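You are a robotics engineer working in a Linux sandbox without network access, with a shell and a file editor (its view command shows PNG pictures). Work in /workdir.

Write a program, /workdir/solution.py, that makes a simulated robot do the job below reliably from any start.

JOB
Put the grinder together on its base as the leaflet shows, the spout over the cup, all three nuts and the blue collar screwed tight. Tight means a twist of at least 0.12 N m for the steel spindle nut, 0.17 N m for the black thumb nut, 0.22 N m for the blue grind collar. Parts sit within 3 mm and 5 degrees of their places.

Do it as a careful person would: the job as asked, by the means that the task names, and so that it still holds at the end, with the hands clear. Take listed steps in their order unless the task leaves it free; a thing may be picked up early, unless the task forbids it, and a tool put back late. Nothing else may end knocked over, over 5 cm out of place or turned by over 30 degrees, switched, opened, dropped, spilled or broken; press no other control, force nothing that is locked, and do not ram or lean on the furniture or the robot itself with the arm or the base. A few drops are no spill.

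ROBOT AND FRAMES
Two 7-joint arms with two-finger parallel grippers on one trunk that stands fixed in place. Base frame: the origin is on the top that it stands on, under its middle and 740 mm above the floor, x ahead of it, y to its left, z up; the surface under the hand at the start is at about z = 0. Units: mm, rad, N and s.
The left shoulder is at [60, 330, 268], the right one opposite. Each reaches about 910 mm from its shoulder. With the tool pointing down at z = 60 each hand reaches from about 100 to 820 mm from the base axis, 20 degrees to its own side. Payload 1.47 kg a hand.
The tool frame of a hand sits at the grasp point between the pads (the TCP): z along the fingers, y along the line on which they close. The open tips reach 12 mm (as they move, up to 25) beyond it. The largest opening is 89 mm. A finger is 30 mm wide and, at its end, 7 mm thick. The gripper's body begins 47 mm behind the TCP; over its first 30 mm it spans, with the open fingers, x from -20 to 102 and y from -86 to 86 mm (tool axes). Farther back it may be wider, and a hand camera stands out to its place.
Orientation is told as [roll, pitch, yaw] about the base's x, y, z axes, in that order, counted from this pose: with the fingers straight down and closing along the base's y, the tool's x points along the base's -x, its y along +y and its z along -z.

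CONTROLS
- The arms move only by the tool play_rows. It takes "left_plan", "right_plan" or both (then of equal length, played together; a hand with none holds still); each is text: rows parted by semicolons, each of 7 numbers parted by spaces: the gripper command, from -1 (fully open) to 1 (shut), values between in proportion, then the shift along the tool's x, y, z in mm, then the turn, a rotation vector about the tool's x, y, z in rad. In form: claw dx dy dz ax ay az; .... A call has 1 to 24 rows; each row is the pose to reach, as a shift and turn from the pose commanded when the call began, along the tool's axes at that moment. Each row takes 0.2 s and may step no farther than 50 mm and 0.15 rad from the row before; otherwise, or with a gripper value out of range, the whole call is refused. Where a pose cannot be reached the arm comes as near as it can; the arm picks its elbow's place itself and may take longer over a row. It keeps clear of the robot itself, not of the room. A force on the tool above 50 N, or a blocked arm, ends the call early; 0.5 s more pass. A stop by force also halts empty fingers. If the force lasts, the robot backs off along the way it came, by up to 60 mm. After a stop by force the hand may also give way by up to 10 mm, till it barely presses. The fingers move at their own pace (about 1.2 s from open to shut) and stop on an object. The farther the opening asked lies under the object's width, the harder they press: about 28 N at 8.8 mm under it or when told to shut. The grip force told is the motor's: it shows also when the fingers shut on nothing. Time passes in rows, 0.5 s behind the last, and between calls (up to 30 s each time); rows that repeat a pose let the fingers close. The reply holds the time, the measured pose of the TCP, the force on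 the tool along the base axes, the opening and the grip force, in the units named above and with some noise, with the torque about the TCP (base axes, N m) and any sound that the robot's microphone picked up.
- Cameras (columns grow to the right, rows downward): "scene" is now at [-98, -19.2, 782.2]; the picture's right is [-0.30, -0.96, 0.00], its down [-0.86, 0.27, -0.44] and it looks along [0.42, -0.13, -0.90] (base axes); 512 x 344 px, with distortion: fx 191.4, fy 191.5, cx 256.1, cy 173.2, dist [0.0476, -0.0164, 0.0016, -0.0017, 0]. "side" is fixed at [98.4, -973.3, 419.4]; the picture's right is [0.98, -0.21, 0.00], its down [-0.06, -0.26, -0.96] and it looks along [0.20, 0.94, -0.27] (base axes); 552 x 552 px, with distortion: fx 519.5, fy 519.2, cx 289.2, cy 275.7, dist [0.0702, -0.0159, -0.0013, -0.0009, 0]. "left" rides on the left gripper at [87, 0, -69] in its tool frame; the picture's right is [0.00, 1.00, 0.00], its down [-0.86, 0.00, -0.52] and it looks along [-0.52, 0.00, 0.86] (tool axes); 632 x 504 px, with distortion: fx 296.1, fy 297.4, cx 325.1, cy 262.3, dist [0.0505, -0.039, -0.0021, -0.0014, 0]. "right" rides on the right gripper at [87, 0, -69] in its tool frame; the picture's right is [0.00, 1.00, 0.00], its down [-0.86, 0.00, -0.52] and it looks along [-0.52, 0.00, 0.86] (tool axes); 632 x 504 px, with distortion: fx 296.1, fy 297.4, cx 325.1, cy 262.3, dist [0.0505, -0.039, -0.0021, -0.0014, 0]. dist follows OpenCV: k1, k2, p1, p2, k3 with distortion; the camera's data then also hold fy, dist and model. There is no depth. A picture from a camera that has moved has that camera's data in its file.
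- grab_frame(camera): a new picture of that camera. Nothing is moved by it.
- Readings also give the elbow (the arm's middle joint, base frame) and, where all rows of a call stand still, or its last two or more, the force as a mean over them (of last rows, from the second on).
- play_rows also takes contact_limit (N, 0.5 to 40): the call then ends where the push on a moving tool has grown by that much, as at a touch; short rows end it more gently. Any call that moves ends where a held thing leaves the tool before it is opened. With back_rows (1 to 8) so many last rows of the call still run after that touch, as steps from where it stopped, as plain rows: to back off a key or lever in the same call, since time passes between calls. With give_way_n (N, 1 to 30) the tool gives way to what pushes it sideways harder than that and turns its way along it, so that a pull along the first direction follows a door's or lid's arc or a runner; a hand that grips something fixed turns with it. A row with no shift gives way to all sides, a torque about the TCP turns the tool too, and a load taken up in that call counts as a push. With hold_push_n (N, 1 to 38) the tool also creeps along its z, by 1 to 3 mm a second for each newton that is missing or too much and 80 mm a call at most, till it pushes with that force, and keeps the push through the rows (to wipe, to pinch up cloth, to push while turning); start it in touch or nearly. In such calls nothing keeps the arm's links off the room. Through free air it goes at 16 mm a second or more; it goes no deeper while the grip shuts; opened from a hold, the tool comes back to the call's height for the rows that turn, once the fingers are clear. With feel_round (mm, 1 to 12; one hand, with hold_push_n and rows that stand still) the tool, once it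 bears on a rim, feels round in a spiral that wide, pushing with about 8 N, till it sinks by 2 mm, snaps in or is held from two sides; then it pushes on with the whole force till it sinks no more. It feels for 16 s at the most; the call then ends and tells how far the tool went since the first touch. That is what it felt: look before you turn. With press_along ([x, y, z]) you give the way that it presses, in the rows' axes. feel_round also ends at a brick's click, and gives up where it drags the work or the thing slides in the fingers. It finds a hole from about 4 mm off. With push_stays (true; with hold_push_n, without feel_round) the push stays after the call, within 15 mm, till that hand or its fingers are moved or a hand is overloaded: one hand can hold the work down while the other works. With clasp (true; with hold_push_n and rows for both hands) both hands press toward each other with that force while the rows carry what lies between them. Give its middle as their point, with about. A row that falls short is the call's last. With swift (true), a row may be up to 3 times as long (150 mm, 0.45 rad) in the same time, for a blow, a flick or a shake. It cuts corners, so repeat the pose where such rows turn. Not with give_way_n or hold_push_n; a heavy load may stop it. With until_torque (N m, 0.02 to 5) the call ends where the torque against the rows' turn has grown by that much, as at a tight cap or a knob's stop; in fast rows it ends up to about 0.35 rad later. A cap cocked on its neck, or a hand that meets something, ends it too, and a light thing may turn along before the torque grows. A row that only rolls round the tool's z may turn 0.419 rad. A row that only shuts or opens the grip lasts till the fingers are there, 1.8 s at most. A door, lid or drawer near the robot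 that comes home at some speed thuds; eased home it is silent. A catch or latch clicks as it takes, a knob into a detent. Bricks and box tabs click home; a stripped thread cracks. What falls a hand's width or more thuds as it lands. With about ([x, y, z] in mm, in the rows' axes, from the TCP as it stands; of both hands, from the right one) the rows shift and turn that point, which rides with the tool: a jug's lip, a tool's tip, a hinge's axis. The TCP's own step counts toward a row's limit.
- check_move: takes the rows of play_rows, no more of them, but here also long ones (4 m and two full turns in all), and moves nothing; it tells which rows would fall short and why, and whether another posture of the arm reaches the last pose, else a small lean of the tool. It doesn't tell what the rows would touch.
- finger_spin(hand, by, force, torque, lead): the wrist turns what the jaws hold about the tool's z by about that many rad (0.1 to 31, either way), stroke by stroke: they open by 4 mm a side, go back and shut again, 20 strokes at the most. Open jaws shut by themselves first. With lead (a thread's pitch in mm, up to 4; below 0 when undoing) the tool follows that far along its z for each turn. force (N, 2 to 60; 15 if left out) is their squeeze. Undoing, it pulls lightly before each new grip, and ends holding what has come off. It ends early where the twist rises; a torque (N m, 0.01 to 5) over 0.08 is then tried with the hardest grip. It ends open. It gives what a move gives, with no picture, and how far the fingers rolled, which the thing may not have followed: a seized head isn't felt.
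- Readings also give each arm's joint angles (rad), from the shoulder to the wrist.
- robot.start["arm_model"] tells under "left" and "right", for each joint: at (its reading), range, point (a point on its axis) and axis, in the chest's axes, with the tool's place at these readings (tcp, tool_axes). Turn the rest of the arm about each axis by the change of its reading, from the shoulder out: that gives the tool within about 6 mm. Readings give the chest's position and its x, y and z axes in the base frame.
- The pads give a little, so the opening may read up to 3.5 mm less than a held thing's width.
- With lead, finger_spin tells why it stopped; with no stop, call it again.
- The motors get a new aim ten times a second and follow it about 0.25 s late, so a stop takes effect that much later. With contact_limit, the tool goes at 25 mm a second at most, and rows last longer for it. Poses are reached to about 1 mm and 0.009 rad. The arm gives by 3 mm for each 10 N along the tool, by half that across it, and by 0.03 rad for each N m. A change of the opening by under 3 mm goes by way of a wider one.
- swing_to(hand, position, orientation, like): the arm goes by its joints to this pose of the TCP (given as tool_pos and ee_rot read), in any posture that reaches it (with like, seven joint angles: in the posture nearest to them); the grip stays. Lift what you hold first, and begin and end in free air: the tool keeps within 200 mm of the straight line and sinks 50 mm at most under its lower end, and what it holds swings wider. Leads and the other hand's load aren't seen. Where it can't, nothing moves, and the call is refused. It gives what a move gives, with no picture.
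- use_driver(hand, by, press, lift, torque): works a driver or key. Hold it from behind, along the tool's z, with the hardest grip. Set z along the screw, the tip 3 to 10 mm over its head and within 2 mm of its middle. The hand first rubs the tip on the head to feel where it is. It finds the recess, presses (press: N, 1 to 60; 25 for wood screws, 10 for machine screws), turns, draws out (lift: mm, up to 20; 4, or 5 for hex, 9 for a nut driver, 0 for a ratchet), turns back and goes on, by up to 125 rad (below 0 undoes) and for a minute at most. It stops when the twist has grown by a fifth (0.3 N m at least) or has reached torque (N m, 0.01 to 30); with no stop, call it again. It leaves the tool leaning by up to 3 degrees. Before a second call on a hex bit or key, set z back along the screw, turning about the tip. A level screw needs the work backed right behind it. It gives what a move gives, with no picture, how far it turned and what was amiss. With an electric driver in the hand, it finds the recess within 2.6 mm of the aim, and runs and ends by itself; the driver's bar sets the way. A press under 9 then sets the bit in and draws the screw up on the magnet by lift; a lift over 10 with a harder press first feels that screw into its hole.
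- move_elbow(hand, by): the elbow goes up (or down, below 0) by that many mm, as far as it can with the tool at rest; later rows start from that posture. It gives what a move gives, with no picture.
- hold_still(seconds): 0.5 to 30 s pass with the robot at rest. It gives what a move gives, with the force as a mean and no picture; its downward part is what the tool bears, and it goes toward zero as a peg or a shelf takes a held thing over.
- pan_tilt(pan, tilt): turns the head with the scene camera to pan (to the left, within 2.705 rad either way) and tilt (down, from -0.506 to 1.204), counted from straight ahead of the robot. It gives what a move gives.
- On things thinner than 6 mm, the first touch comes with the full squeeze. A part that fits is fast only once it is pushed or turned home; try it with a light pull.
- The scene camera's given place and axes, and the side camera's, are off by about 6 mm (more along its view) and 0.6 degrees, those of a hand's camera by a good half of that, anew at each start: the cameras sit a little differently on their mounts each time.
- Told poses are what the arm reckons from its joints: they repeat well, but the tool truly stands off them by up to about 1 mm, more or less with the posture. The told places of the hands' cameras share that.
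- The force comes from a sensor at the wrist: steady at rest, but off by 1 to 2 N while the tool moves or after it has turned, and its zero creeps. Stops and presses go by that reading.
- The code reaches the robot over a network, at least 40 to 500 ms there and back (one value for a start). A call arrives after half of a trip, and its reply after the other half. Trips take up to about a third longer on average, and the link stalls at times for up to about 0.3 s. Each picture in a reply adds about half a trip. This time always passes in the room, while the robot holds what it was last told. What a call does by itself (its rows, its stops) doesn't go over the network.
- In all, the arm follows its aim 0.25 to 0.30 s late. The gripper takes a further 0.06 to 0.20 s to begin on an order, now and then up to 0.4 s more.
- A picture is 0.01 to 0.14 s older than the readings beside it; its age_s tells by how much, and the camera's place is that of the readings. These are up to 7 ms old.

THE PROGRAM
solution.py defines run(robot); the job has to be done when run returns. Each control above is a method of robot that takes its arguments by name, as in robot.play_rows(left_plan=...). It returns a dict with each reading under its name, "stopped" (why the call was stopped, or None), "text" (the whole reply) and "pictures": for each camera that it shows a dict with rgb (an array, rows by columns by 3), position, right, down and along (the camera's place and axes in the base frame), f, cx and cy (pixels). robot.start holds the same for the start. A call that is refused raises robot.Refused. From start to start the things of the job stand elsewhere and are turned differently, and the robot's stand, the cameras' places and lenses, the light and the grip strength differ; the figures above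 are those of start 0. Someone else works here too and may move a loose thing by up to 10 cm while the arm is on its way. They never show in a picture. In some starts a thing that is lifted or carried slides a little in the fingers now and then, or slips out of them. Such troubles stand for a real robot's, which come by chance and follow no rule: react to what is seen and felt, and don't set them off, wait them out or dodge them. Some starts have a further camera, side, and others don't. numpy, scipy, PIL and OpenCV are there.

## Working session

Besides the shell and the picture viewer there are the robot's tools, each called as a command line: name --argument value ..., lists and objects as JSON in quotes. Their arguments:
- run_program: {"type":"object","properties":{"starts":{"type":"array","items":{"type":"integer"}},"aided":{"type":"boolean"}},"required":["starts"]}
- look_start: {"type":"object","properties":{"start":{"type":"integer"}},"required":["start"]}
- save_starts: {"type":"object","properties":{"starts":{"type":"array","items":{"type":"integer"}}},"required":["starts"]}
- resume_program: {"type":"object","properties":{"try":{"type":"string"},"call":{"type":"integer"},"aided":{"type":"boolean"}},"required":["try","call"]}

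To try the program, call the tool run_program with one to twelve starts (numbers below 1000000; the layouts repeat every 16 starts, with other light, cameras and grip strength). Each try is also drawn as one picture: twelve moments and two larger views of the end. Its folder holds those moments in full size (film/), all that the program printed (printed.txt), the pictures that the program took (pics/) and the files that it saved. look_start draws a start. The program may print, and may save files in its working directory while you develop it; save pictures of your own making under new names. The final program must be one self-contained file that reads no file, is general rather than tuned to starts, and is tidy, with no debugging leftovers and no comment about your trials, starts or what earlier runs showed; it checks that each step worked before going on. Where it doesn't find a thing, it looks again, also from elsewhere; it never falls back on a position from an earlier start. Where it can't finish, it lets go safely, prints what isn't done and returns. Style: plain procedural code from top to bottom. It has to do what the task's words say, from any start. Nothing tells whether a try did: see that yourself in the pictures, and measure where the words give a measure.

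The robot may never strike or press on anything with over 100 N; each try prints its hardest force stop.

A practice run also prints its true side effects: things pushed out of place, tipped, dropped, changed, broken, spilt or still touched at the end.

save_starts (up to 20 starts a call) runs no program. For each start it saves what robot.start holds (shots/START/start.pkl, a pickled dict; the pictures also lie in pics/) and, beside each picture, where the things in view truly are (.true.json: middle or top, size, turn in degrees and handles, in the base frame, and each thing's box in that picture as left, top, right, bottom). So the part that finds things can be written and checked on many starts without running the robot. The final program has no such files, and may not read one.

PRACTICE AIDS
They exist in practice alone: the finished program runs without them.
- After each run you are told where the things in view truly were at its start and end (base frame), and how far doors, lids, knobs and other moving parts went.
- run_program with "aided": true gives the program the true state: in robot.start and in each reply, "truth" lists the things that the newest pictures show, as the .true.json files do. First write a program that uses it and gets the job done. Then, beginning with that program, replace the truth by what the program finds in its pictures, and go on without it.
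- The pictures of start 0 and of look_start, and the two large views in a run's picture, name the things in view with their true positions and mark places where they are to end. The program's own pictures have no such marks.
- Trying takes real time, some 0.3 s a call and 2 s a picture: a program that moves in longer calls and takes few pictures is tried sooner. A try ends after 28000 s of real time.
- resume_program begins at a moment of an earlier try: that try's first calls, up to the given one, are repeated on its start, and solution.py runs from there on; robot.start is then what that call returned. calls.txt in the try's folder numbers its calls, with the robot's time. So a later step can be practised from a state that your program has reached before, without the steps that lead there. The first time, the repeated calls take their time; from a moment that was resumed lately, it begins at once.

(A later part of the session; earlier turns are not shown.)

View /workdir/v/a.png

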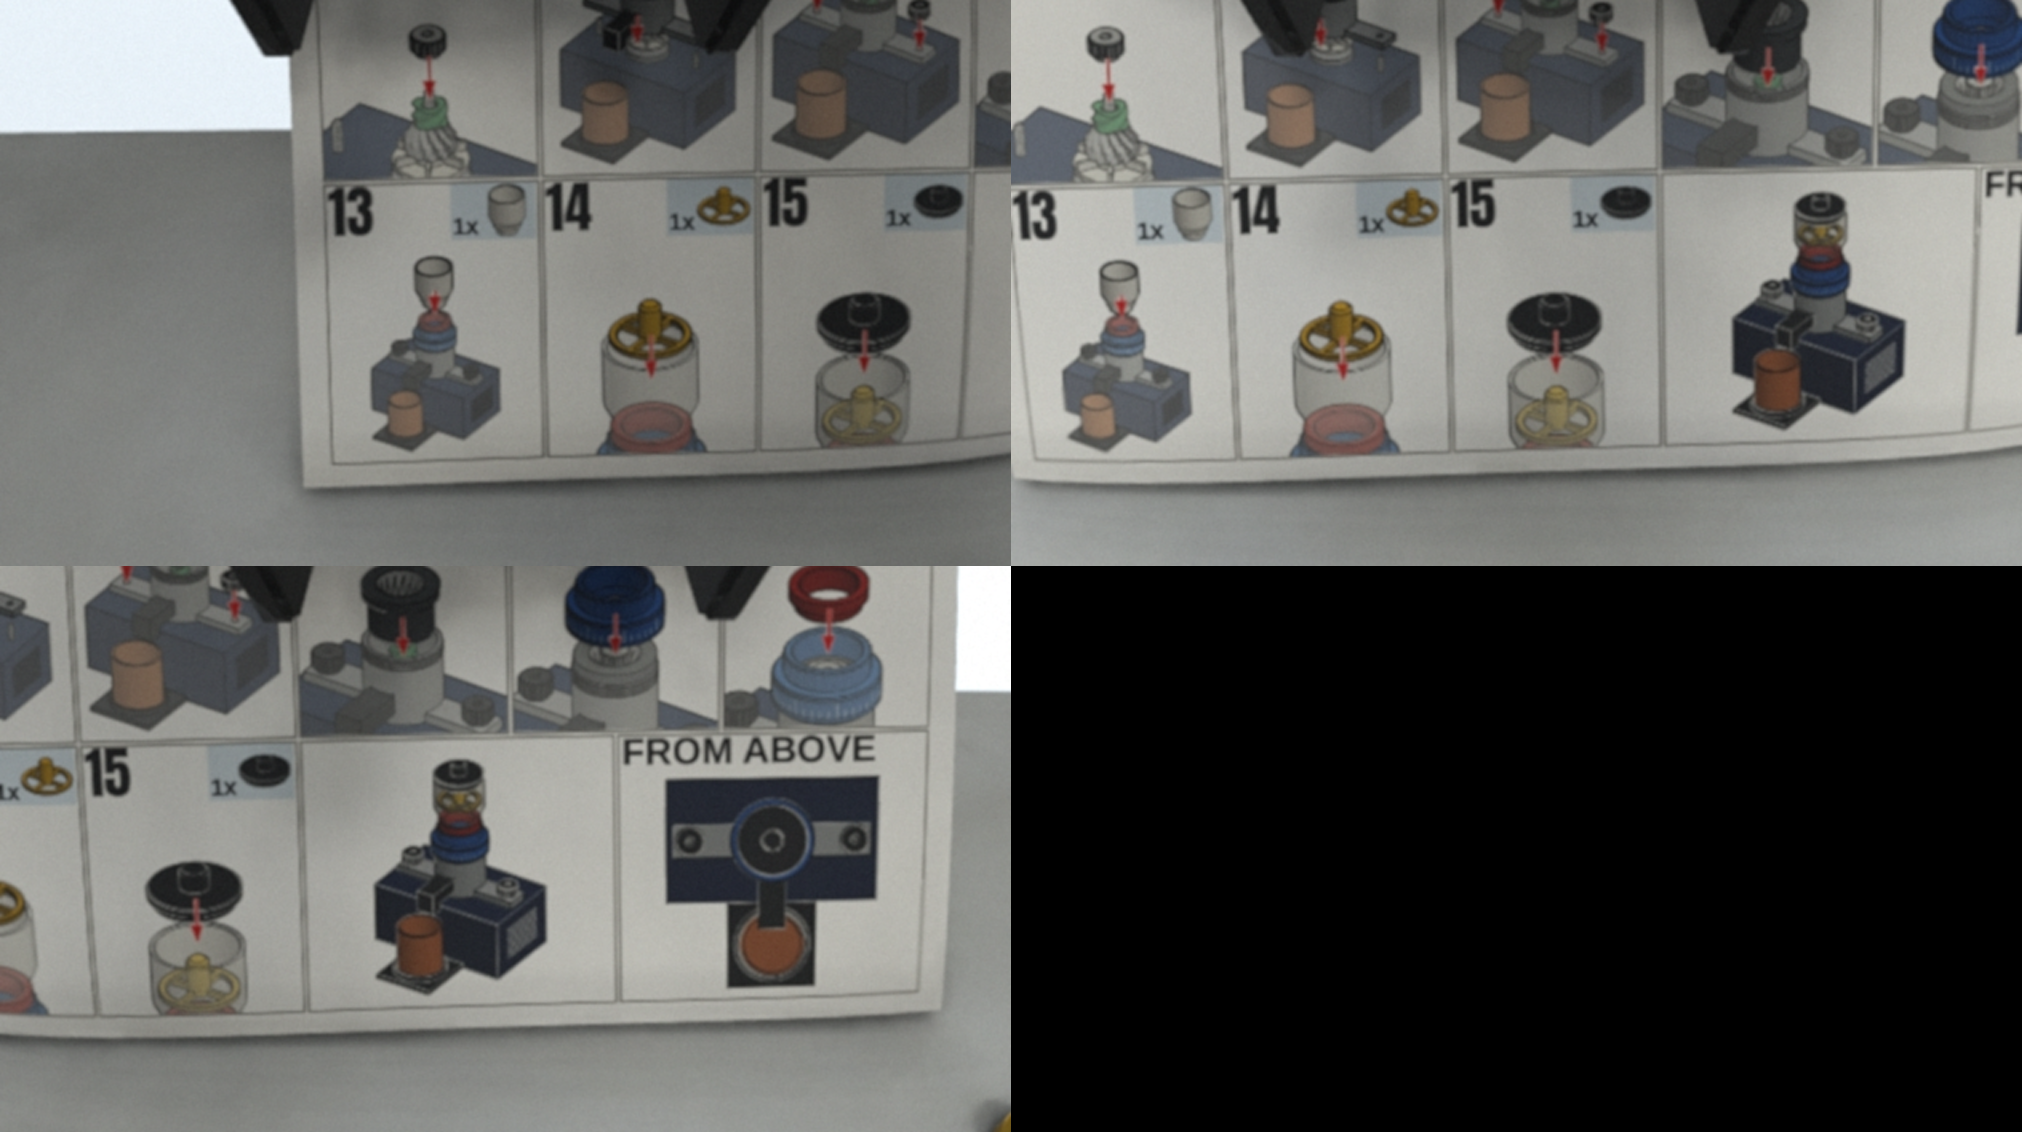

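View /workdir/v/b.png

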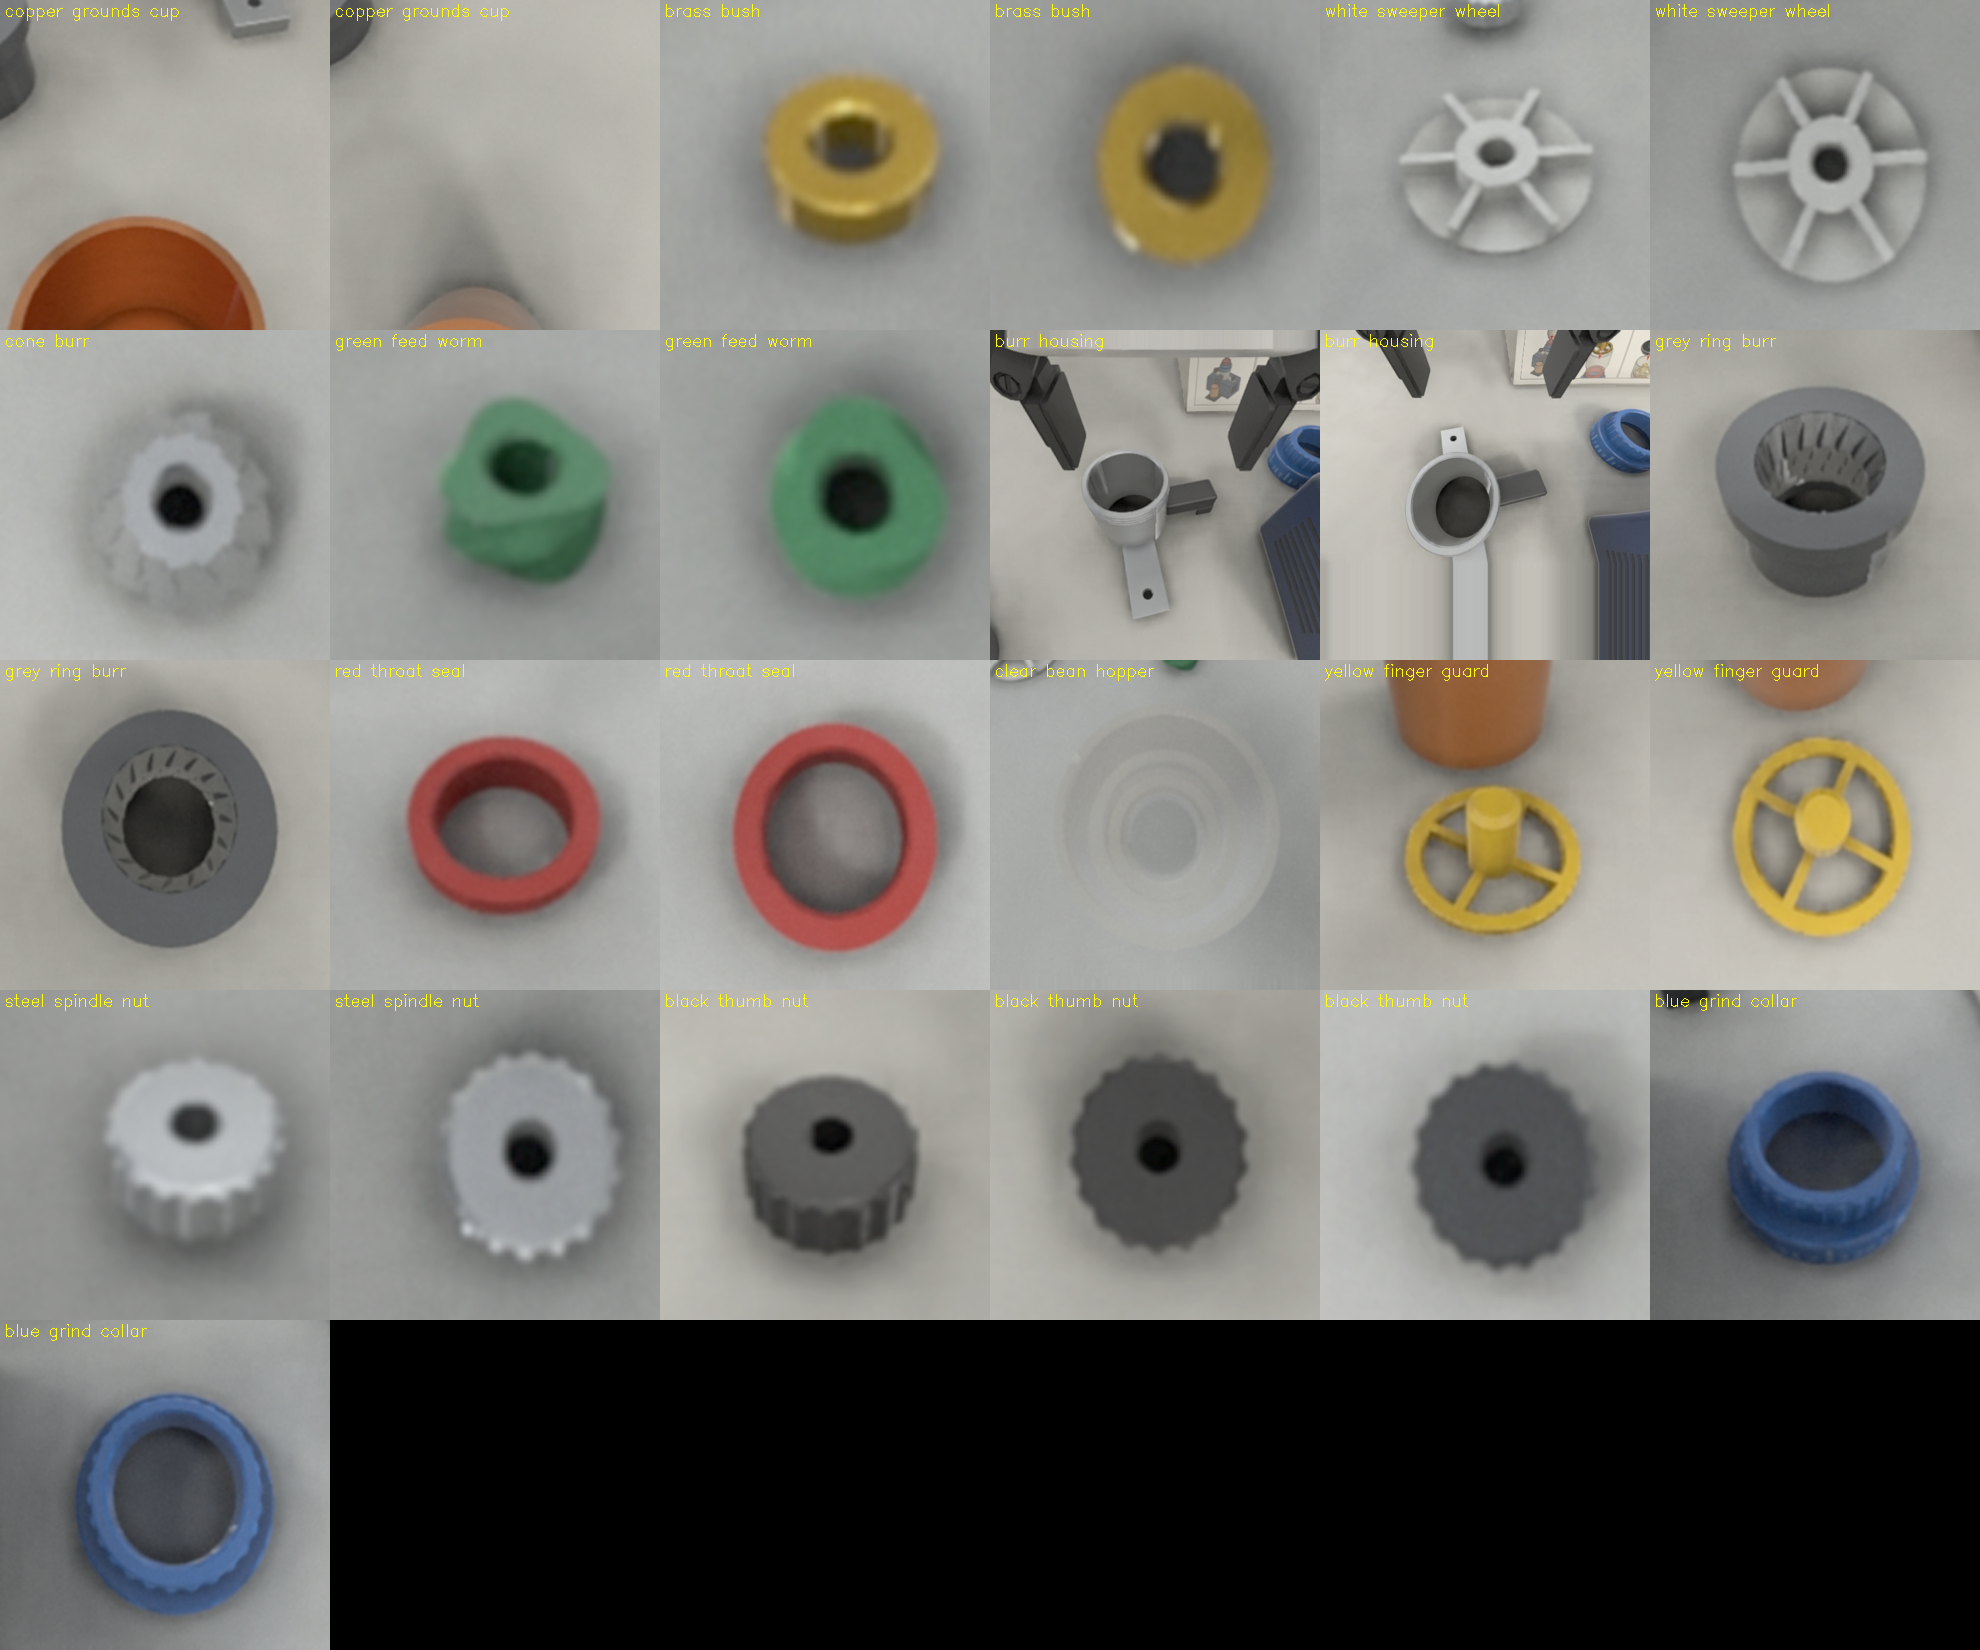

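View /workdir/v/c.png

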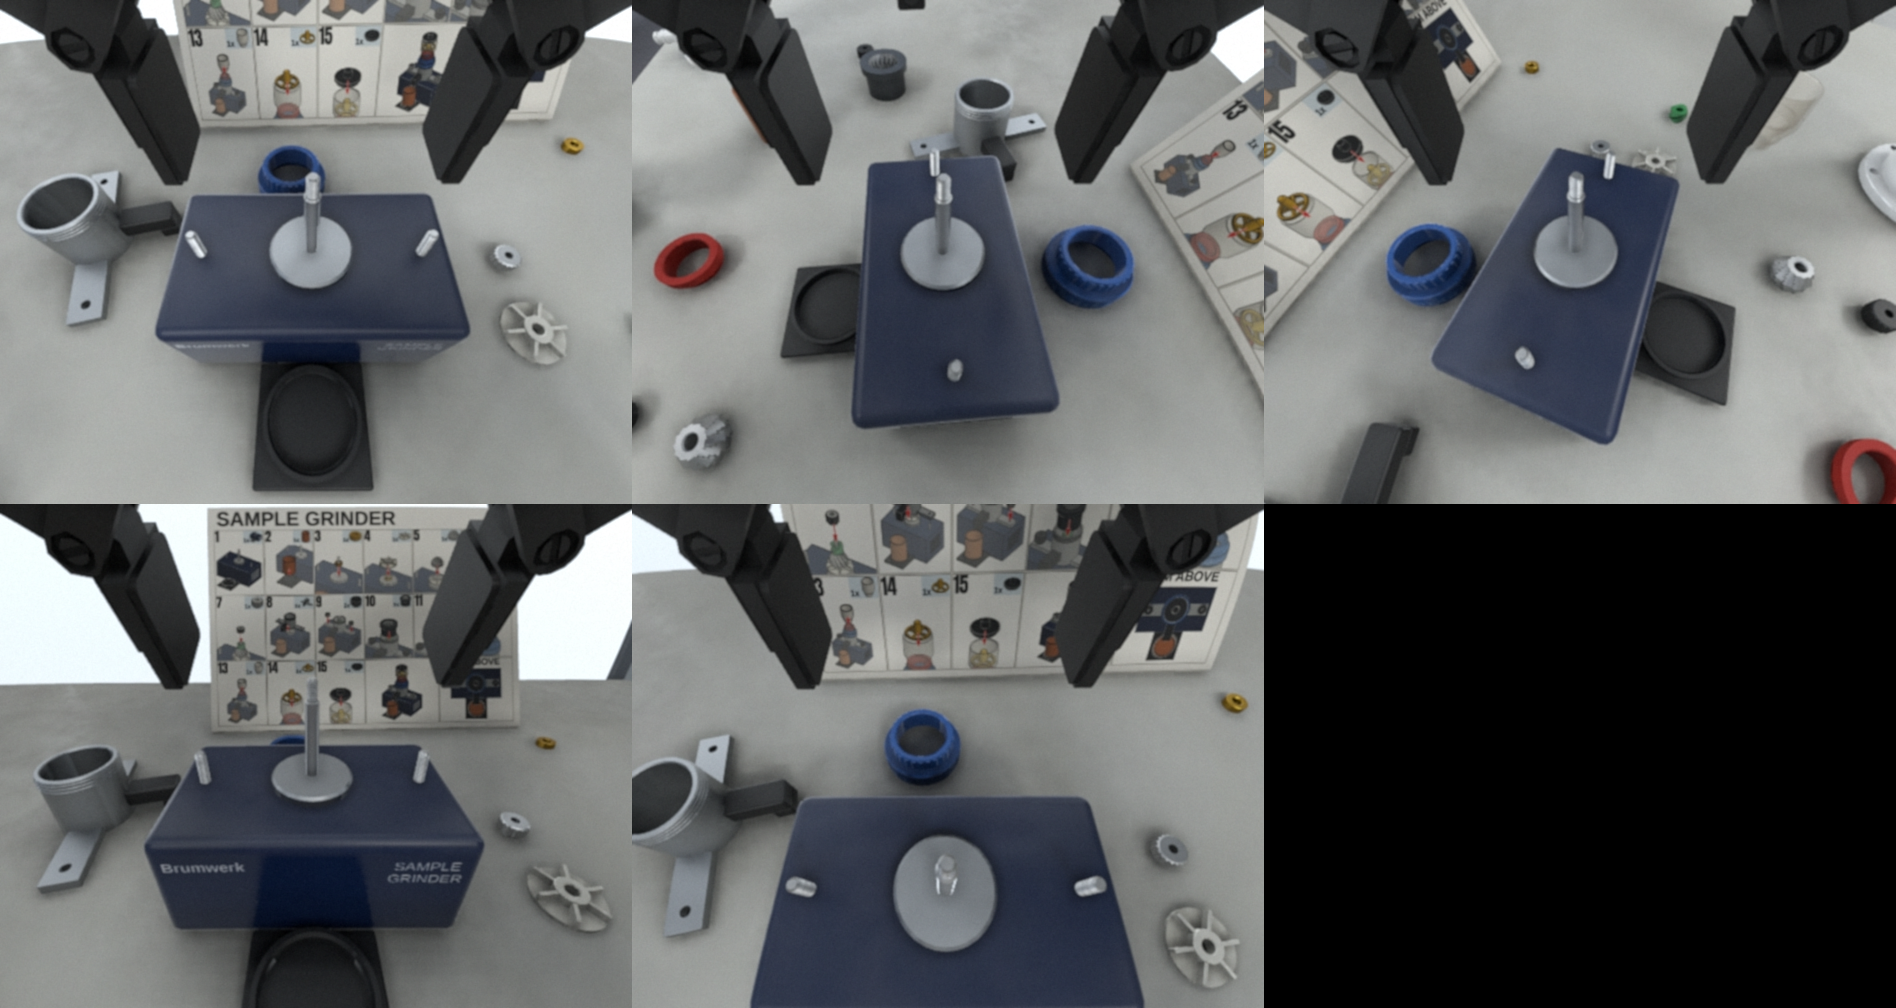

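```bash
cd /workdir; cat > devlib.py <<'E'
import numpy as np, os, time, pickle
from scipy.spatial.transform import Rotation as Rot
np.set_printoptions(precision=2,suppress=True,linewidth=200)
R0=np.diag([-1.,1,-1])
def Rof(e): return Rot.from_euler('xyz',e).as_matrix()@R0
def eof(R): return Rot.from_matrix(R@R0).as_euler('xyz')
CAM=np.array([87.,0,-69])
G={'grip':{'left':-1,'right':-1},'pics':[]}
def init(robot):
    G['robot']=robot; G['st']=robot.start; G['t0']=time.time(); G['truth']=robot.start.get('truth')
    for h in ('left','right'):
        G['grip'][h]=1 if robot.start[h+'_gripper_force']>10 else claw(robot.start[h+'_finger_gap'])
def call(name,**k):
    r=getattr(G['robot'],name)(**k)
    if 'clock' in r: G['st']=r
    return r
def pos(h): return np.array(G['st'][h+'_tool_pos'])
def rot(h): return Rof(G['st'][h+'_ee_rot'])
def claw(gap): return float(np.clip(1-2*gap/88.8,-1,1))
def tip(gap): return 12+np.sqrt(55**2-(gap/2-9)**2)-42.04
def extra(r):
    keys=('clock','left_','right_','chest','head pan')
    return ' | '.join(l for l in r['text'].split('\n') if not l.startswith(keys))
def show(h,tag=''):
    s=G['st']
    print(f"{tag} t={s['clock']} rt={time.time()-G['t0']:.0f} p={s[h+'_tool_pos']} e={s[h+'_ee_rot']} F={s[h+'_force']} T={s[h+'_torque']} gap={s[h+'_finger_gap']} gf={s[h+'_gripper_force']} q={s[h+'_joint angles']} stop={s['stopped']} :: {extra(s)} {list(s.get('pictures',{}))}")
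def rows(h,rs,**k):
    return call('play_rows',**{h+'_plan':'; '.join(' '.join('%.4f'%v for v in r) for r in rs)},**k)
def move(h,p,R=None,gap=None,step=40,rest=1,**k):
    if gap is not None: G['grip'][h]=claw(gap)
    c=rot(h); d=c.T@(np.array(p,float)-pos(h))
    w=Rot.from_matrix(c.T@R).as_rotvec() if R is not None else np.zeros(3)
    n=int(max(1,np.ceil(np.linalg.norm(d)/step),np.ceil(np.linalg.norm(w)/0.14)))
    if n>22:
        move(h,pos(h)+c@d/2,c@Rot.from_rotvec(w/2).as_matrix(),step=step,rest=0,**k)
        return move(h,p,R,step=step,rest=rest,**k)
    return rows(h,[[G['grip'][h],*(d*f),*(w*f)] for f in list(np.arange(1,n+1)/n)+[1]*rest],**k)
def grip(h,gap,n=2):
    G['grip'][h]=claw(gap)
    return rows(h,[[G['grip'][h],0,0,0,0,0,0]]*n)
def swing(h,p,e,like=None):
    return call('swing_to',hand=h,position=[float(x) for x in p],orientation=[float(x) for x in e],like=[float(x) for x in (like if like is not None else G['st'][h+'_joint angles'])])
def snap(c,tag=''):
    r=call('grab_frame',camera=c)
    p=dict(r['pictures'][c]); p['st']={k:v for k,v in G['st'].items() if k not in('pictures','text','arm_model')}; p['cam']=c; p['keys']=list(r)
    if r.get('truth'): G['truth']=r['truth']
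    G['pics'].append((tag,p))
    return p
def save(): pickle.dump(G['pics'],open('pics.pkl','wb'))
def find(n,i=0): return [t for t in G['truth'] if t['name']==n][i]
E
cat > exp.py <<'E'
def run(robot):
    init(robot); h='right'
    D=Rof([0,0,0])
    move(h,[400,-450,200],D); show(h,'mv')
    move(h,[400,-450,200],D); show(h,'corr')
    move(h,[400,-450,200],D); show(h,'corr')
    call('hold_still',seconds=1); show(h,'hold')
    for g in (88.8,70,50,30,20,10,0):
        move(h,[400,-450,35],D,gap=g); show(h,'above')
        grip(h,g); show(h,'grip')
        move(h,[400,-450,5],D,step=3,contact_limit=3); show(h,f'touch {g} tip={tip(g):.1f}')
        call('hold_still',seconds=0.5); show(h,'hold')
        move(h,[400,-450,35],D); show(h,'up')
        p=snap(h,f'gap{g}')
    print(p['keys'])
    r=call('check_move',right_plan='-1 0 0 -100 0 0 0; -1 400 300 -100 0 0 0; -1 400 300 0 0 0 0;-1 -900 300 0 0 0 0'); print({k:v for k,v in r.items() if k!='pictures'})
    move(h,[400,-450,250],D,gap=88.8); show(h,'mv')
    move(h,[350,-100,250],D); show(h,'mv')
    for z in (250,170):
      for y in (0.0,-0.8,-1.6,-2.4,-3.2,-4.0,-4.8):
        move(h,[350,-100,z],Rof([0,0,y])); show(h,'yaw'); snap(h,'cal')
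      for y in (-3.2,-1.6,0): move(h,[350,-100,z],Rof([0,0,y]))
    move(h,[350,-330,200],Rof([0,0,1.4])); show(h)
    try:
      swing(h,[350,-200,150],[0,-1.0,1.57]); show(h); snap(h,'side')
      move(h,[350,-200,120],Rof([0,-1.0,1.57])); show(h); snap(h,'side')
    except robot.Refused as x: print(x)
    save()
E
cat devlib.py exp.py > solution.py
```

```text
(no output)
```

run_program --starts '[0]' --aided true

```text
start 0: the program ran to its end; ended at 121 s after 88 calls; force stops 0; side effects: none; picture: runs/004_start0/film.png
truly, at the start (base frame, mm): copper grounds cup middle [239.0, 116.0, 29.0], turned 176.0 degrees; brass bush middle [524.0, -392.0, 4.0], turned -79.0 degrees; white sweeper wheel middle [323.0, -269.0, 5.0], turned -26.0 degrees; cone burr middle [190.0, -183.0, 9.0], turned 165.0 degrees; green feed worm middle [316.0, -359.0, 6.0], turned -177.0 degrees; burr housing middle [413.0, 71.0, 28.0], turned 13.0 degrees; grey ring burr middle [302.0, 196.0, 19.0], turned 14.0 degrees; red throat seal middle [141.0, -52.0, 8.0], turned 122.0 degrees; clear bean hopper middle [226.0, -349.0, 34.0], turned 78.0 degrees; yellow finger guard middle [163.0, 180.0, 13.0], turned -107.0 degrees; black hopper lid middle [32.0, -178.0, 13.0], turned 30.0 degrees; steel spindle nut middle [383.0, -266.0, 7.0], turned 75.0 degrees; black thumb nut middle [271.0, 277.0, 8.0], turned -4.0 degrees; black thumb nut middle [126.0, -168.0, 8.0], turned 91.0 degrees; blue grind collar middle [471.0, -83.0, 16.0], turned 82.0 degrees; grinder base middle [315.0, -100.0, 72.0], turned -90.0 degrees
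truly, at the end (base frame, mm): copper grounds cup middle [239.0, 116.0, 29.0], turned 176.0 degrees; brass bush middle [524.0, -392.0, 4.0], turned -79.0 degrees; white sweeper wheel middle [323.0, -269.0, 5.0], turned -26.0 degrees; cone burr middle [190.0, -183.0, 9.0], turned 165.0 degrees; green feed worm middle [316.0, -359.0, 6.0], turned -177.0 degrees; burr housing middle [413.0, 71.0, 28.0], turned 13.0 degrees; grey ring burr middle [302.0, 196.0, 19.0], turned 14.0 degrees; red throat seal middle [141.0, -52.0, 8.0], turned 122.0 degrees; clear bean hopper middle [226.0, -349.0, 34.0], turned 78.0 degrees; yellow finger guard middle [163.0, 180.0, 13.0], turned -107.0 degrees; black hopper lid middle [32.0, -178.0, 13.0], turned 30.0 degrees; steel spindle nut middle [383.0, -266.0, 7.0], turned 75.0 degrees; black thumb nut middle [271.0, 277.0, 8.0], turned -4.0 degrees; black thumb nut middle [126.0, -168.0, 8.0], turned 91.0 degrees; blue grind collar middle [471.0, -83.0, 16.0], turned 82.0 degrees; grinder base middle [315.0, -100.0, 72.0], turned -90.0 degrees
] stop=None :: right joints allow a turn about the tool's z of: [5.585, -1.396] []
yaw t=89.5 rt=108 p=[350.4, -99.9, 169.4] e=[-0.002, 0.0, -0.799] F=[-0.4, -0.2, 0.5] T=[0.04, -0.08, 0.03] gap=88.8 gf=0.1 q=[1.068, -0.276, -0.387, 2.484, -0.129, 0.92, -1.567] stop=None :: right joints allow a turn about the tool's z of: [4.887, -1.571] []
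yaw t=91.9 rt=111 p=[349.9, -99.8, 169.9] e=[0.002, 0.004, -1.599] F=[-0.2, -0.2, 0.2] T=[0.06, -0.05, 0.03] gap=88.8 gf=0.2 q=[0.946, -0.271, -0.269, 2.489, -0.087, 0.913, -0.801] stop=None :: right joints allow a turn about the tool's z of: [4.014, -2.967] []
yaw t=94.2 rt=114 p=[350.1, -100.5, 169.9] e=[0.002, 0.004, -2.401] F=[-0.3, -0.3, 0.5] T=[0.1, -0.07, 0.05] gap=88.8 gf=0.1 q=[0.874, -0.269, -0.199, 2.491, -0.068, 0.911, -0.016] stop=None :: right joints allow a turn about the tool's z of: [3.142, -3.84] []
yaw t=96.5 rt=117 p=[349.7, -99.6, 170.5] e=[0.003, -0.007, 3.088] F=[-0.6, -0.5, 0.5] T=[0.12, -0.11, 0.05] gap=88.8 gf=0.1 q=[0.761, -0.255, -0.087, 2.478, -0.024, 0.925, 0.745] stop=None :: right joints allow a turn about the tool's z of: [2.443, -4.538] []
yaw t=98.8 rt=120 p=[349.7, -100.2, 169.8] e=[-0.005, 0.0, 2.283] F=[-0.2, -0.5, 0.2] T=[0.12, -0.05, 0.05] gap=88.8 gf=0.1 q=[0.646, -0.264, 0.024, 2.492, 0.009, 0.908, 1.524] stop=None :: right joints allow a turn about the tool's z of: [1.571, -5.411] []
yaw t=101.2 rt=124 p=[350.6, -100.0, 169.9] e=[-0.001, -0.002, 1.48] F=[-0.2, -0.6, 0.2] T=[0.12, -0.05, 0.04] gap=88.8 gf=0.1 q=[0.581, -0.26, 0.086, 2.489, 0.028, 0.911, 2.307] stop=None :: right joints allow a turn about the tool's z of: [0.873, -5.585] []
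 t=113.9 rt=137 p=[349.8, -305.9, 198.8] e=[0.002, 0.0, 1.26] F=[0.6, 0.3, 0.6] T=[-0.07, 0.1, -0.02] gap=88.8 gf=0.1 q=[2.011, -2.023, -0.775, 2.491, -1.196, 2.4, -3.067] stop=None :: right hand out of reach, approached as far as the arm can: row 10 (row 10: joint 2, 7 at its end (1 is at the shoulder); short by 24.0 mm and 0.14 rad) | right joints allow a turn about the tool's z of: [6.283, 0.0] []
 t=119.2 rt=141 p=[350.1, -200.5, 149.8] e=[-0.001, -1.002, 1.571] F=[0.7, 0.2, 0.0] T=[-0.04, 0.06, 0.0] gap=88.8 gf=0.2 q=[-1.145, 0.553, 0.864, 2.391, -2.412, -0.867, -2.48] stop=None ::  []
 t=120.5 rt=145 p=[349.0, -199.6, 120.0] e=[0.0, -1.003, 1.571] F=[0.1, 0.4, 0.1] T=[-0.06, 0.02, -0.07] gap=88.8 gf=0.1 q=[-1.107, 0.653, 0.806, 2.384, -2.445, -0.794, -2.52] stop=None :: right joints allow a turn about the tool's z of: [5.934, -1.222] []
```

```bash
cd /workdir; cat runs/004*/printed.txt | cut -c1-330 | grep -v "^up\|^above"
```

```text
mv t=3.8 rt=3 p=[399.9, -450.2, 201.0] e=[0.0, 0.0, 0.0] F=[0.0, 0.3, 0.1] T=[-0.05, 0.01, 0.0] gap=88.8 gf=0.1 q=[0.682, -0.574, -0.915, 2.436, -0.497, 1.134, -3.063] stop=None :: right joints allow a turn about the tool's z of: [6.283, -0.524] []
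corr t=5.7 rt=5 p=[399.7, -449.7, 199.3] e=[0.0, 0.002, 0.0] F=[0.1, 0.3, -0.2] T=[-0.05, 0.01, 0.0] gap=88.8 gf=0.0 q=[0.707, -0.588, -0.935, 2.438, -0.515, 1.138, -3.046] stop=None :: right joints allow a turn about the tool's z of: [6.283, -0.524] []
corr t=6.8 rt=6 p=[400.2, -449.6, 200.4] e=[0.0, 0.0, 0.0] F=[-0.1, 0.5, -0.1] T=[-0.08, 0.0, 0.0] gap=88.8 gf=0.1 q=[0.73, -0.607, -0.951, 2.433, -0.534, 1.152, -3.03] stop=None :: right joints allow a turn about the tool's z of: [6.283, -0.524] []
hold t=8.4 rt=7 p=[400.0, -449.6, 200.3] e=[0.0, 0.002, 0.0] F=[0.2, 0.1, -0.1] T=[-0.01, 0.03, 0.0] gap=88.8 gf=0.0 q=[0.73, -0.607, -0.951, 2.433, -0.534, 1.152, -3.03] stop=None ::  []
grip t=11.4 rt=10 p=[400.9, -450.3, 35.1] e=[-0.004, -0.004, -0.001] F=[0.0, 0.3, 0.0] T=[-0.05, 0.01, 0.01] gap=88.8 gf=0.0 q=[1.293, -0.536, -1.733, 2.578, -0.92, 0.688, -2.817] stop=None :: right joints allow a turn about the tool's z of: [6.283, -0.349] []
touch 88.8 tip=12.1 t=14.0 rt=12 p=[400.2, -450.7, 12.4] e=[-0.002, -0.004, -0.001] F=[0.0, -0.7, 1.0] T=[0.07, 0.01, 0.02] gap=88.8 gf=0.0 q=[1.412, -0.559, -1.881, 2.569, -1.005, 0.641, -2.761] stop=stopped in row 10 (right hand): the force on the tool changed by as much as was asked; the commanded pose now lies on the row's l
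hold t=15.2 rt=13 p=[400.1, -450.5, 12.4] e=[-0.002, -0.004, -0.001] F=[0.1, -0.5, 0.8] T=[0.06, -0.02, 0.0] gap=88.8 gf=0.1 q=[1.41, -0.559, -1.881, 2.569, -1.005, 0.639, -2.761] stop=None ::  []
grip t=18.7 rt=18 p=[400.3, -449.4, 34.9] e=[-0.002, -0.004, 0.002] F=[0.2, -0.4, -0.6] T=[0.06, 0.03, 0.0] gap=70.0 gf=0.1 q=[1.292, -0.541, -1.731, 2.58, -0.923, 0.691, -2.817] stop=None :: right joints allow a turn about the tool's z of: [6.283, -0.349] []
touch 70 tip=18.4 t=20.8 rt=20 p=[400.1, -449.7, 18.9] e=[-0.002, -0.002, 0.002] F=[0.3, -0.3, 1.1] T=[0.05, 0.06, 0.0] gap=70.0 gf=0.1 q=[1.377, -0.553, -1.838, 2.573, -0.981, 0.654, -2.78] stop=stopped in row 7 (right hand): the force on the tool changed by as much as was asked; the commanded pose now lies on the row's line, a
hold t=22.0 rt=21 p=[400.0, -449.6, 19.0] e=[0.0, -0.004, 0.002] F=[0.3, 0.0, 1.2] T=[-0.02, 0.01, -0.01] gap=70.0 gf=0.1 q=[1.375, -0.553, -1.838, 2.574, -0.981, 0.654, -2.78] stop=None ::  []
grip t=25.5 rt=26 p=[399.9, -450.1, 35.0] e=[0.002, 0.005, 0.002] F=[0.1, -0.1, 0.1] T=[0.01, 0.02, 0.0] gap=50.0 gf=0.0 q=[1.293, -0.548, -1.731, 2.573, -0.918, 0.705, -2.824] stop=None :: right joints allow a turn about the tool's z of: [6.283, -0.349] []
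touch 50 tip=22.6 t=27.4 rt=28 p=[400.0, -449.5, 23.0] e=[0.0, 0.0, -0.004] F=[-0.5, -0.2, 1.5] T=[-0.01, 0.01, -0.02] gap=50.0 gf=0.1 q=[1.358, -0.552, -1.812, 2.573, -0.963, 0.67, -2.786] stop=stopped in row 7 (right hand): the force on the tool changed by as much as was asked; the commanded pose now lies on the row's line, as
hold t=28.6 rt=29 p=[400.0, -449.5, 23.0] e=[0.0, 0.0, -0.004] F=[-0.5, 0.1, 1.0] T=[-0.02, -0.03, 0.0] gap=50.0 gf=0.4 q=[1.358, -0.552, -1.812, 2.573, -0.963, 0.668, -2.786] stop=None ::  []
grip t=32.1 rt=33 p=[400.6, -449.9, 34.9] e=[0.002, 0.0, 0.005] F=[-0.1, 0.0, 0.1] T=[-0.01, -0.02, -0.01] gap=30.0 gf=0.0 q=[1.293, -0.55, -1.733, 2.574, -0.925, 0.7, -2.82] stop=None :: right joints allow a turn about the tool's z of: [6.283, -0.349] []
touch 30 tip=24.6 t=33.8 rt=34 p=[399.2, -449.6, 24.8] e=[0.0, 0.0, 0.005] F=[-0.1, -0.2, 0.7] T=[0.01, 0.01, -0.01] gap=30.0 gf=0.1 q=[1.339, -0.553, -1.792, 2.576, -0.96, 0.675, -2.798] stop=stopped in row 5 (right hand): the force on the tool changed by as much as was asked; the commanded pose now lies on the row's line, as f
hold t=34.9 rt=36 p=[400.1, -449.9, 24.9] e=[0.002, 0.0, 0.005] F=[-0.1, 0.0, 0.4] T=[-0.01, 0.02, 0.0] gap=30.0 gf=0.1 q=[1.344, -0.555, -1.796, 2.573, -0.96, 0.677, -2.8] stop=None ::  []
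grip t=38.4 rt=40 p=[400.3, -450.0, 34.6] e=[0.002, 0.0, -0.004] F=[-0.3, 0.0, -0.1] T=[0.0, -0.04, 0.0] gap=20.0 gf=0.1 q=[1.292, -0.55, -1.733, 2.576, -0.925, 0.698, -2.812] stop=None :: right joints allow a turn about the tool's z of: [6.283, -0.349] []
touch 20 tip=25.0 t=40.2 rt=42 p=[400.8, -450.2, 25.4] e=[-0.003, -0.003, 0.0] F=[0.2, -0.2, 0.7] T=[0.01, 0.05, 0.0] gap=20.0 gf=0.1 q=[1.342, -0.552, -1.794, 2.574, -0.965, 0.672, -2.789] stop=stopped in row 5 (right hand): the force on the tool changed by as much as was asked; the commanded pose now lies on the row's line, as
hold t=41.3 rt=43 p=[400.8, -450.2, 25.5] e=[-0.003, -0.005, 0.0] F=[0.5, 0.1, 1.0] T=[-0.01, 0.04, 0.0] gap=20.0 gf=0.1 q=[1.342, -0.55, -1.794, 2.574, -0.965, 0.67, -2.787] stop=None ::  []
grip t=44.8 rt=48 p=[399.9, -449.8, 34.5] e=[-0.002, 0.003, 0.0] F=[0.3, 0.0, 0.2] T=[0.0, 0.05, 0.0] gap=10.0 gf=0.0 q=[1.293, -0.55, -1.731, 2.574, -0.927, 0.703, -2.813] stop=None :: right joints allow a turn about the tool's z of: [6.283, -0.349] []
touch 10 tip=24.8 t=46.5 rt=49 p=[400.0, -449.8, 25.4] e=[-0.002, 0.003, 0.0] F=[-0.6, -0.2, 0.8] T=[0.02, -0.07, 0.0] gap=10.0 gf=0.0 q=[1.346, -0.557, -1.796, 2.571, -0.96, 0.682, -2.791] stop=stopped in row 5 (right hand): the force on the tool changed by as much as was asked; the commanded pose now lies on the row's line, as
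hold t=47.7 rt=51 p=[400.0, -449.8, 25.4] e=[-0.002, 0.003, 0.0] F=[-0.2, 0.3, 0.4] T=[-0.04, -0.05, 0.01] gap=10.0 gf=0.0 q=[1.346, -0.555, -1.794, 2.571, -0.96, 0.682, -2.791] stop=None ::  []
grip t=51.3 rt=56 p=[399.8, -450.3, 35.4] e=[-0.002, 0.003, 0.0] F=[-0.2, 0.4, -0.3] T=[-0.07, -0.03, 0.01] gap=0.0 gf=23.0 q=[1.29, -0.552, -1.726, 2.574, -0.927, 0.709, -2.813] stop=None :: right joints allow a turn about the tool's z of: [6.283, -0.349] []
touch 0 tip=24.2 t=53.1 rt=58 p=[400.8, -449.7, 24.6] e=[-0.002, 0.003, 0.0] F=[0.2, 0.4, 0.4] T=[-0.03, 0.04, 0.01] gap=0.0 gf=22.8 q=[1.353, -0.559, -1.801, 2.567, -0.963, 0.682, -2.787] stop=stopped in row 6 (right hand): the force on the tool changed by as much as was asked; the commanded pose now lies on the row's line, as 
hold t=54.3 rt=59 p=[400.9, -449.8, 24.6] e=[-0.002, 0.003, 0.0] F=[0.4, -0.1, 0.7] T=[0.05, 0.04, 0.01] gap=0.0 gf=22.7 q=[1.353, -0.559, -1.801, 2.567, -0.963, 0.682, -2.787] stop=None ::  []
['stopped', 'text', 'taken', 'truth', 'pictures']
{'stopped': None, 'text': "right hand would fall short: row 2, 3, 4 (row 2: the arm would meet the robot's body; short by 293.0 mm and 0.0 rad; no clear posture reaches the last pose from here)", 'right hand would fall short': "row 2, 3, 4 (row 2: the arm would meet the robot's body; short by 293.0 mm and 0.0 rad; no clear postu
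mv t=57.9 rt=66 p=[398.6, -451.1, 251.3] e=[0.002, -0.003, 0.007] F=[-0.2, -0.3, -0.1] T=[0.04, -0.03, 0.0] gap=88.8 gf=0.2 q=[0.84, -0.75, -0.935, 2.32, -0.593, 1.365, -2.957] stop=None :: right joints allow a turn about the tool's z of: [6.283, -0.524] []
mv t=60.7 rt=69 p=[351.4, -99.7, 249.9] e=[0.005, -0.005, -0.003] F=[-0.3, 0.1, 0.1] T=[-0.02, -0.04, 0.0] gap=88.8 gf=0.0 q=[1.176, -0.393, -0.449, 2.327, -0.182, 1.171, -2.309] stop=None :: right joints allow a turn about the tool's z of: [6.283, -1.571] []
yaw t=61.8 rt=70 p=[350.0, -100.6, 249.9] e=[-0.003, -0.004, -0.004] F=[0.0, -0.1, 0.3] T=[0.02, 0.0, 0.0] gap=88.8 gf=0.0 q=[1.176, -0.393, -0.445, 2.325, -0.183, 1.18, -2.307] stop=None :: right joints allow a turn about the tool's z of: [5.585, -1.571] []
yaw t=64.1 rt=74 p=[350.2, -99.4, 250.0] e=[-0.004, 0.003, -0.794] F=[0.1, -0.4, 0.3] T=[0.09, 0.0, 0.03] gap=88.8 gf=0.0 q=[1.066, -0.368, -0.353, 2.321, -0.133, 1.176, -1.56] stop=None :: right joints allow a turn about the tool's z of: [4.887, -2.443] []
yaw t=66.5 rt=77 p=[350.4, -100.5, 250.0] e=[-0.004, 0.004, -1.604] F=[-0.2, -0.6, 0.4] T=[0.13, -0.04, 0.04] gap=88.8 gf=0.0 q=[0.92, -0.361, -0.227, 2.327, -0.08, 1.168, -0.799] stop=None :: right joints allow a turn about the tool's z of: [4.014, -3.142] []
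yaw t=68.8 rt=82 p=[350.0, -99.8, 250.0] e=[0.003, 0.0, -2.4] F=[-0.6, -0.5, 0.4] T=[0.13, -0.12, 0.06] gap=88.8 gf=0.1 q=[0.826, -0.353, -0.136, 2.328, -0.056, 1.164, -0.021] stop=None :: right joints allow a turn about the tool's z of: [3.316, -4.014] []
yaw t=71.1 rt=86 p=[349.8, -100.2, 249.9] e=[0.006, 0.0, 3.084] F=[-0.3, -0.5, 0.4] T=[0.14, -0.06, 0.06] gap=88.8 gf=0.0 q=[0.689, -0.347, -0.016, 2.325, -0.009, 1.168, 0.737] stop=None :: right joints allow a turn about the tool's z of: [2.443, -4.712] []
yaw t=73.5 rt=89 p=[350.2, -100.3, 250.3] e=[-0.003, 0.002, 2.281] F=[-0.3, -0.4, 0.2] T=[0.1, -0.08, 0.05] gap=88.8 gf=0.0 q=[0.553, -0.356, 0.105, 2.33, 0.037, 1.161, 1.496] stop=None :: right joints allow a turn about the tool's z of: [2.269, -5.585] []
yaw t=75.8 rt=93 p=[349.7, -99.6, 249.8] e=[0.0, -0.004, 1.484] F=[-0.2, -0.6, -0.2] T=[0.12, -0.05, 0.04] gap=88.8 gf=0.1 q=[0.459, -0.358, 0.188, 2.328, 0.075, 1.164, 2.264] stop=None :: right joints allow a turn about the tool's z of: [0.873, -6.283] []
yaw t=87.2 rt=105 p=[349.9, -99.9, 170.7] e=[0.0, 0.0, -0.003] F=[0.0, 0.1, 0.4] T=[-0.02, -0.01, -0.01] gap=88.8 gf=0.0 q=[1.197, -0.297, -0.51, 2.482, -0.178, 0.93, -2.323] stop=None :: right joints allow a turn about the tool's z of: [5.585, -1.396] []
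yaw t=89.5 rt=108 p=[350.4, -99.9, 169.4] e=[-0.002, 0.0, -0.799] F=[-0.4, -0.2, 0.5] T=[0.04, -0.08, 0.03] gap=88.8 gf=0.1 q=[1.068, -0.276, -0.387, 2.484, -0.129, 0.92, -1.567] stop=None :: right joints allow a turn about the tool's z of: [4.887, -1.571] []
yaw t=91.9 rt=111 p=[349.9, -99.8, 169.9] e=[0.002, 0.004, -1.599] F=[-0.2, -0.2, 0.2] T=[0.06, -0.05, 0.03] gap=88.8 gf=0.2 q=[0.946, -0.271, -0.269, 2.489, -0.087, 0.913, -0.801] stop=None :: right joints allow a turn about the tool's z of: [4.014, -2.967] []
yaw t=94.2 rt=114 p=[350.1, -100.5, 169.9] e=[0.002, 0.004, -2.401] F=[-0.3, -0.3, 0.5] T=[0.1, -0.07, 0.05] gap=88.8 gf=0.1 q=[0.874, -0.269, -0.199, 2.491, -0.068, 0.911, -0.016] stop=None :: right joints allow a turn about the tool's z of: [3.142, -3.84] []
yaw t=96.5 rt=117 p=[349.7, -99.6, 170.5] e=[0.003, -0.007, 3.088] F=[-0.6, -0.5, 0.5] T=[0.12, -0.11, 0.05] gap=88.8 gf=0.1 q=[0.761, -0.255, -0.087, 2.478, -0.024, 0.925, 0.745] stop=None :: right joints allow a turn about the tool's z of: [2.443, -4.538] []
yaw t=98.8 rt=120 p=[349.7, -100.2, 169.8] e=[-0.005, 0.0, 2.283] F=[-0.2, -0.5, 0.2] T=[0.12, -0.05, 0.05] gap=88.8 gf=0.1 q=[0.646, -0.264, 0.024, 2.492, 0.009, 0.908, 1.524] stop=None :: right joints allow a turn about the tool's z of: [1.571, -5.411] []
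yaw t=101.2 rt=124 p=[350.6, -100.0, 169.9] e=[-0.001, -0.002, 1.48] F=[-0.2, -0.6, 0.2] T=[0.12, -0.05, 0.04] gap=88.8 gf=0.1 q=[0.581, -0.26, 0.086, 2.489, 0.028, 0.911, 2.307] stop=None :: right joints allow a turn about the tool's z of: [0.873, -5.585] []
 t=113.9 rt=137 p=[349.8, -305.9, 198.8] e=[0.002, 0.0, 1.26] F=[0.6, 0.3, 0.6] T=[-0.07, 0.1, -0.02] gap=88.8 gf=0.1 q=[2.011, -2.023, -0.775, 2.491, -1.196, 2.4, -3.067] stop=None :: right hand out of reach, approached as far as the arm can: row 10 (row 10: joint 2, 7 at its end (1 is at the shoulder); short by 24.0 mm and 0.1
 t=119.2 rt=141 p=[350.1, -200.5, 149.8] e=[-0.001, -1.002, 1.571] F=[0.7, 0.2, 0.0] T=[-0.04, 0.06, 0.0] gap=88.8 gf=0.2 q=[-1.145, 0.553, 0.864, 2.391, -2.412, -0.867, -2.48] stop=None ::  []
 t=120.5 rt=145 p=[349.0, -199.6, 120.0] e=[0.0, -1.003, 1.571] F=[0.1, 0.4, 0.1] T=[-0.06, 0.02, -0.07] gap=88.8 gf=0.1 q=[-1.107, 0.653, 0.806, 2.384, -2.445, -0.794, -2.52] stop=None :: right joints allow a turn about the tool's z of: [5.934, -1.222] []
```

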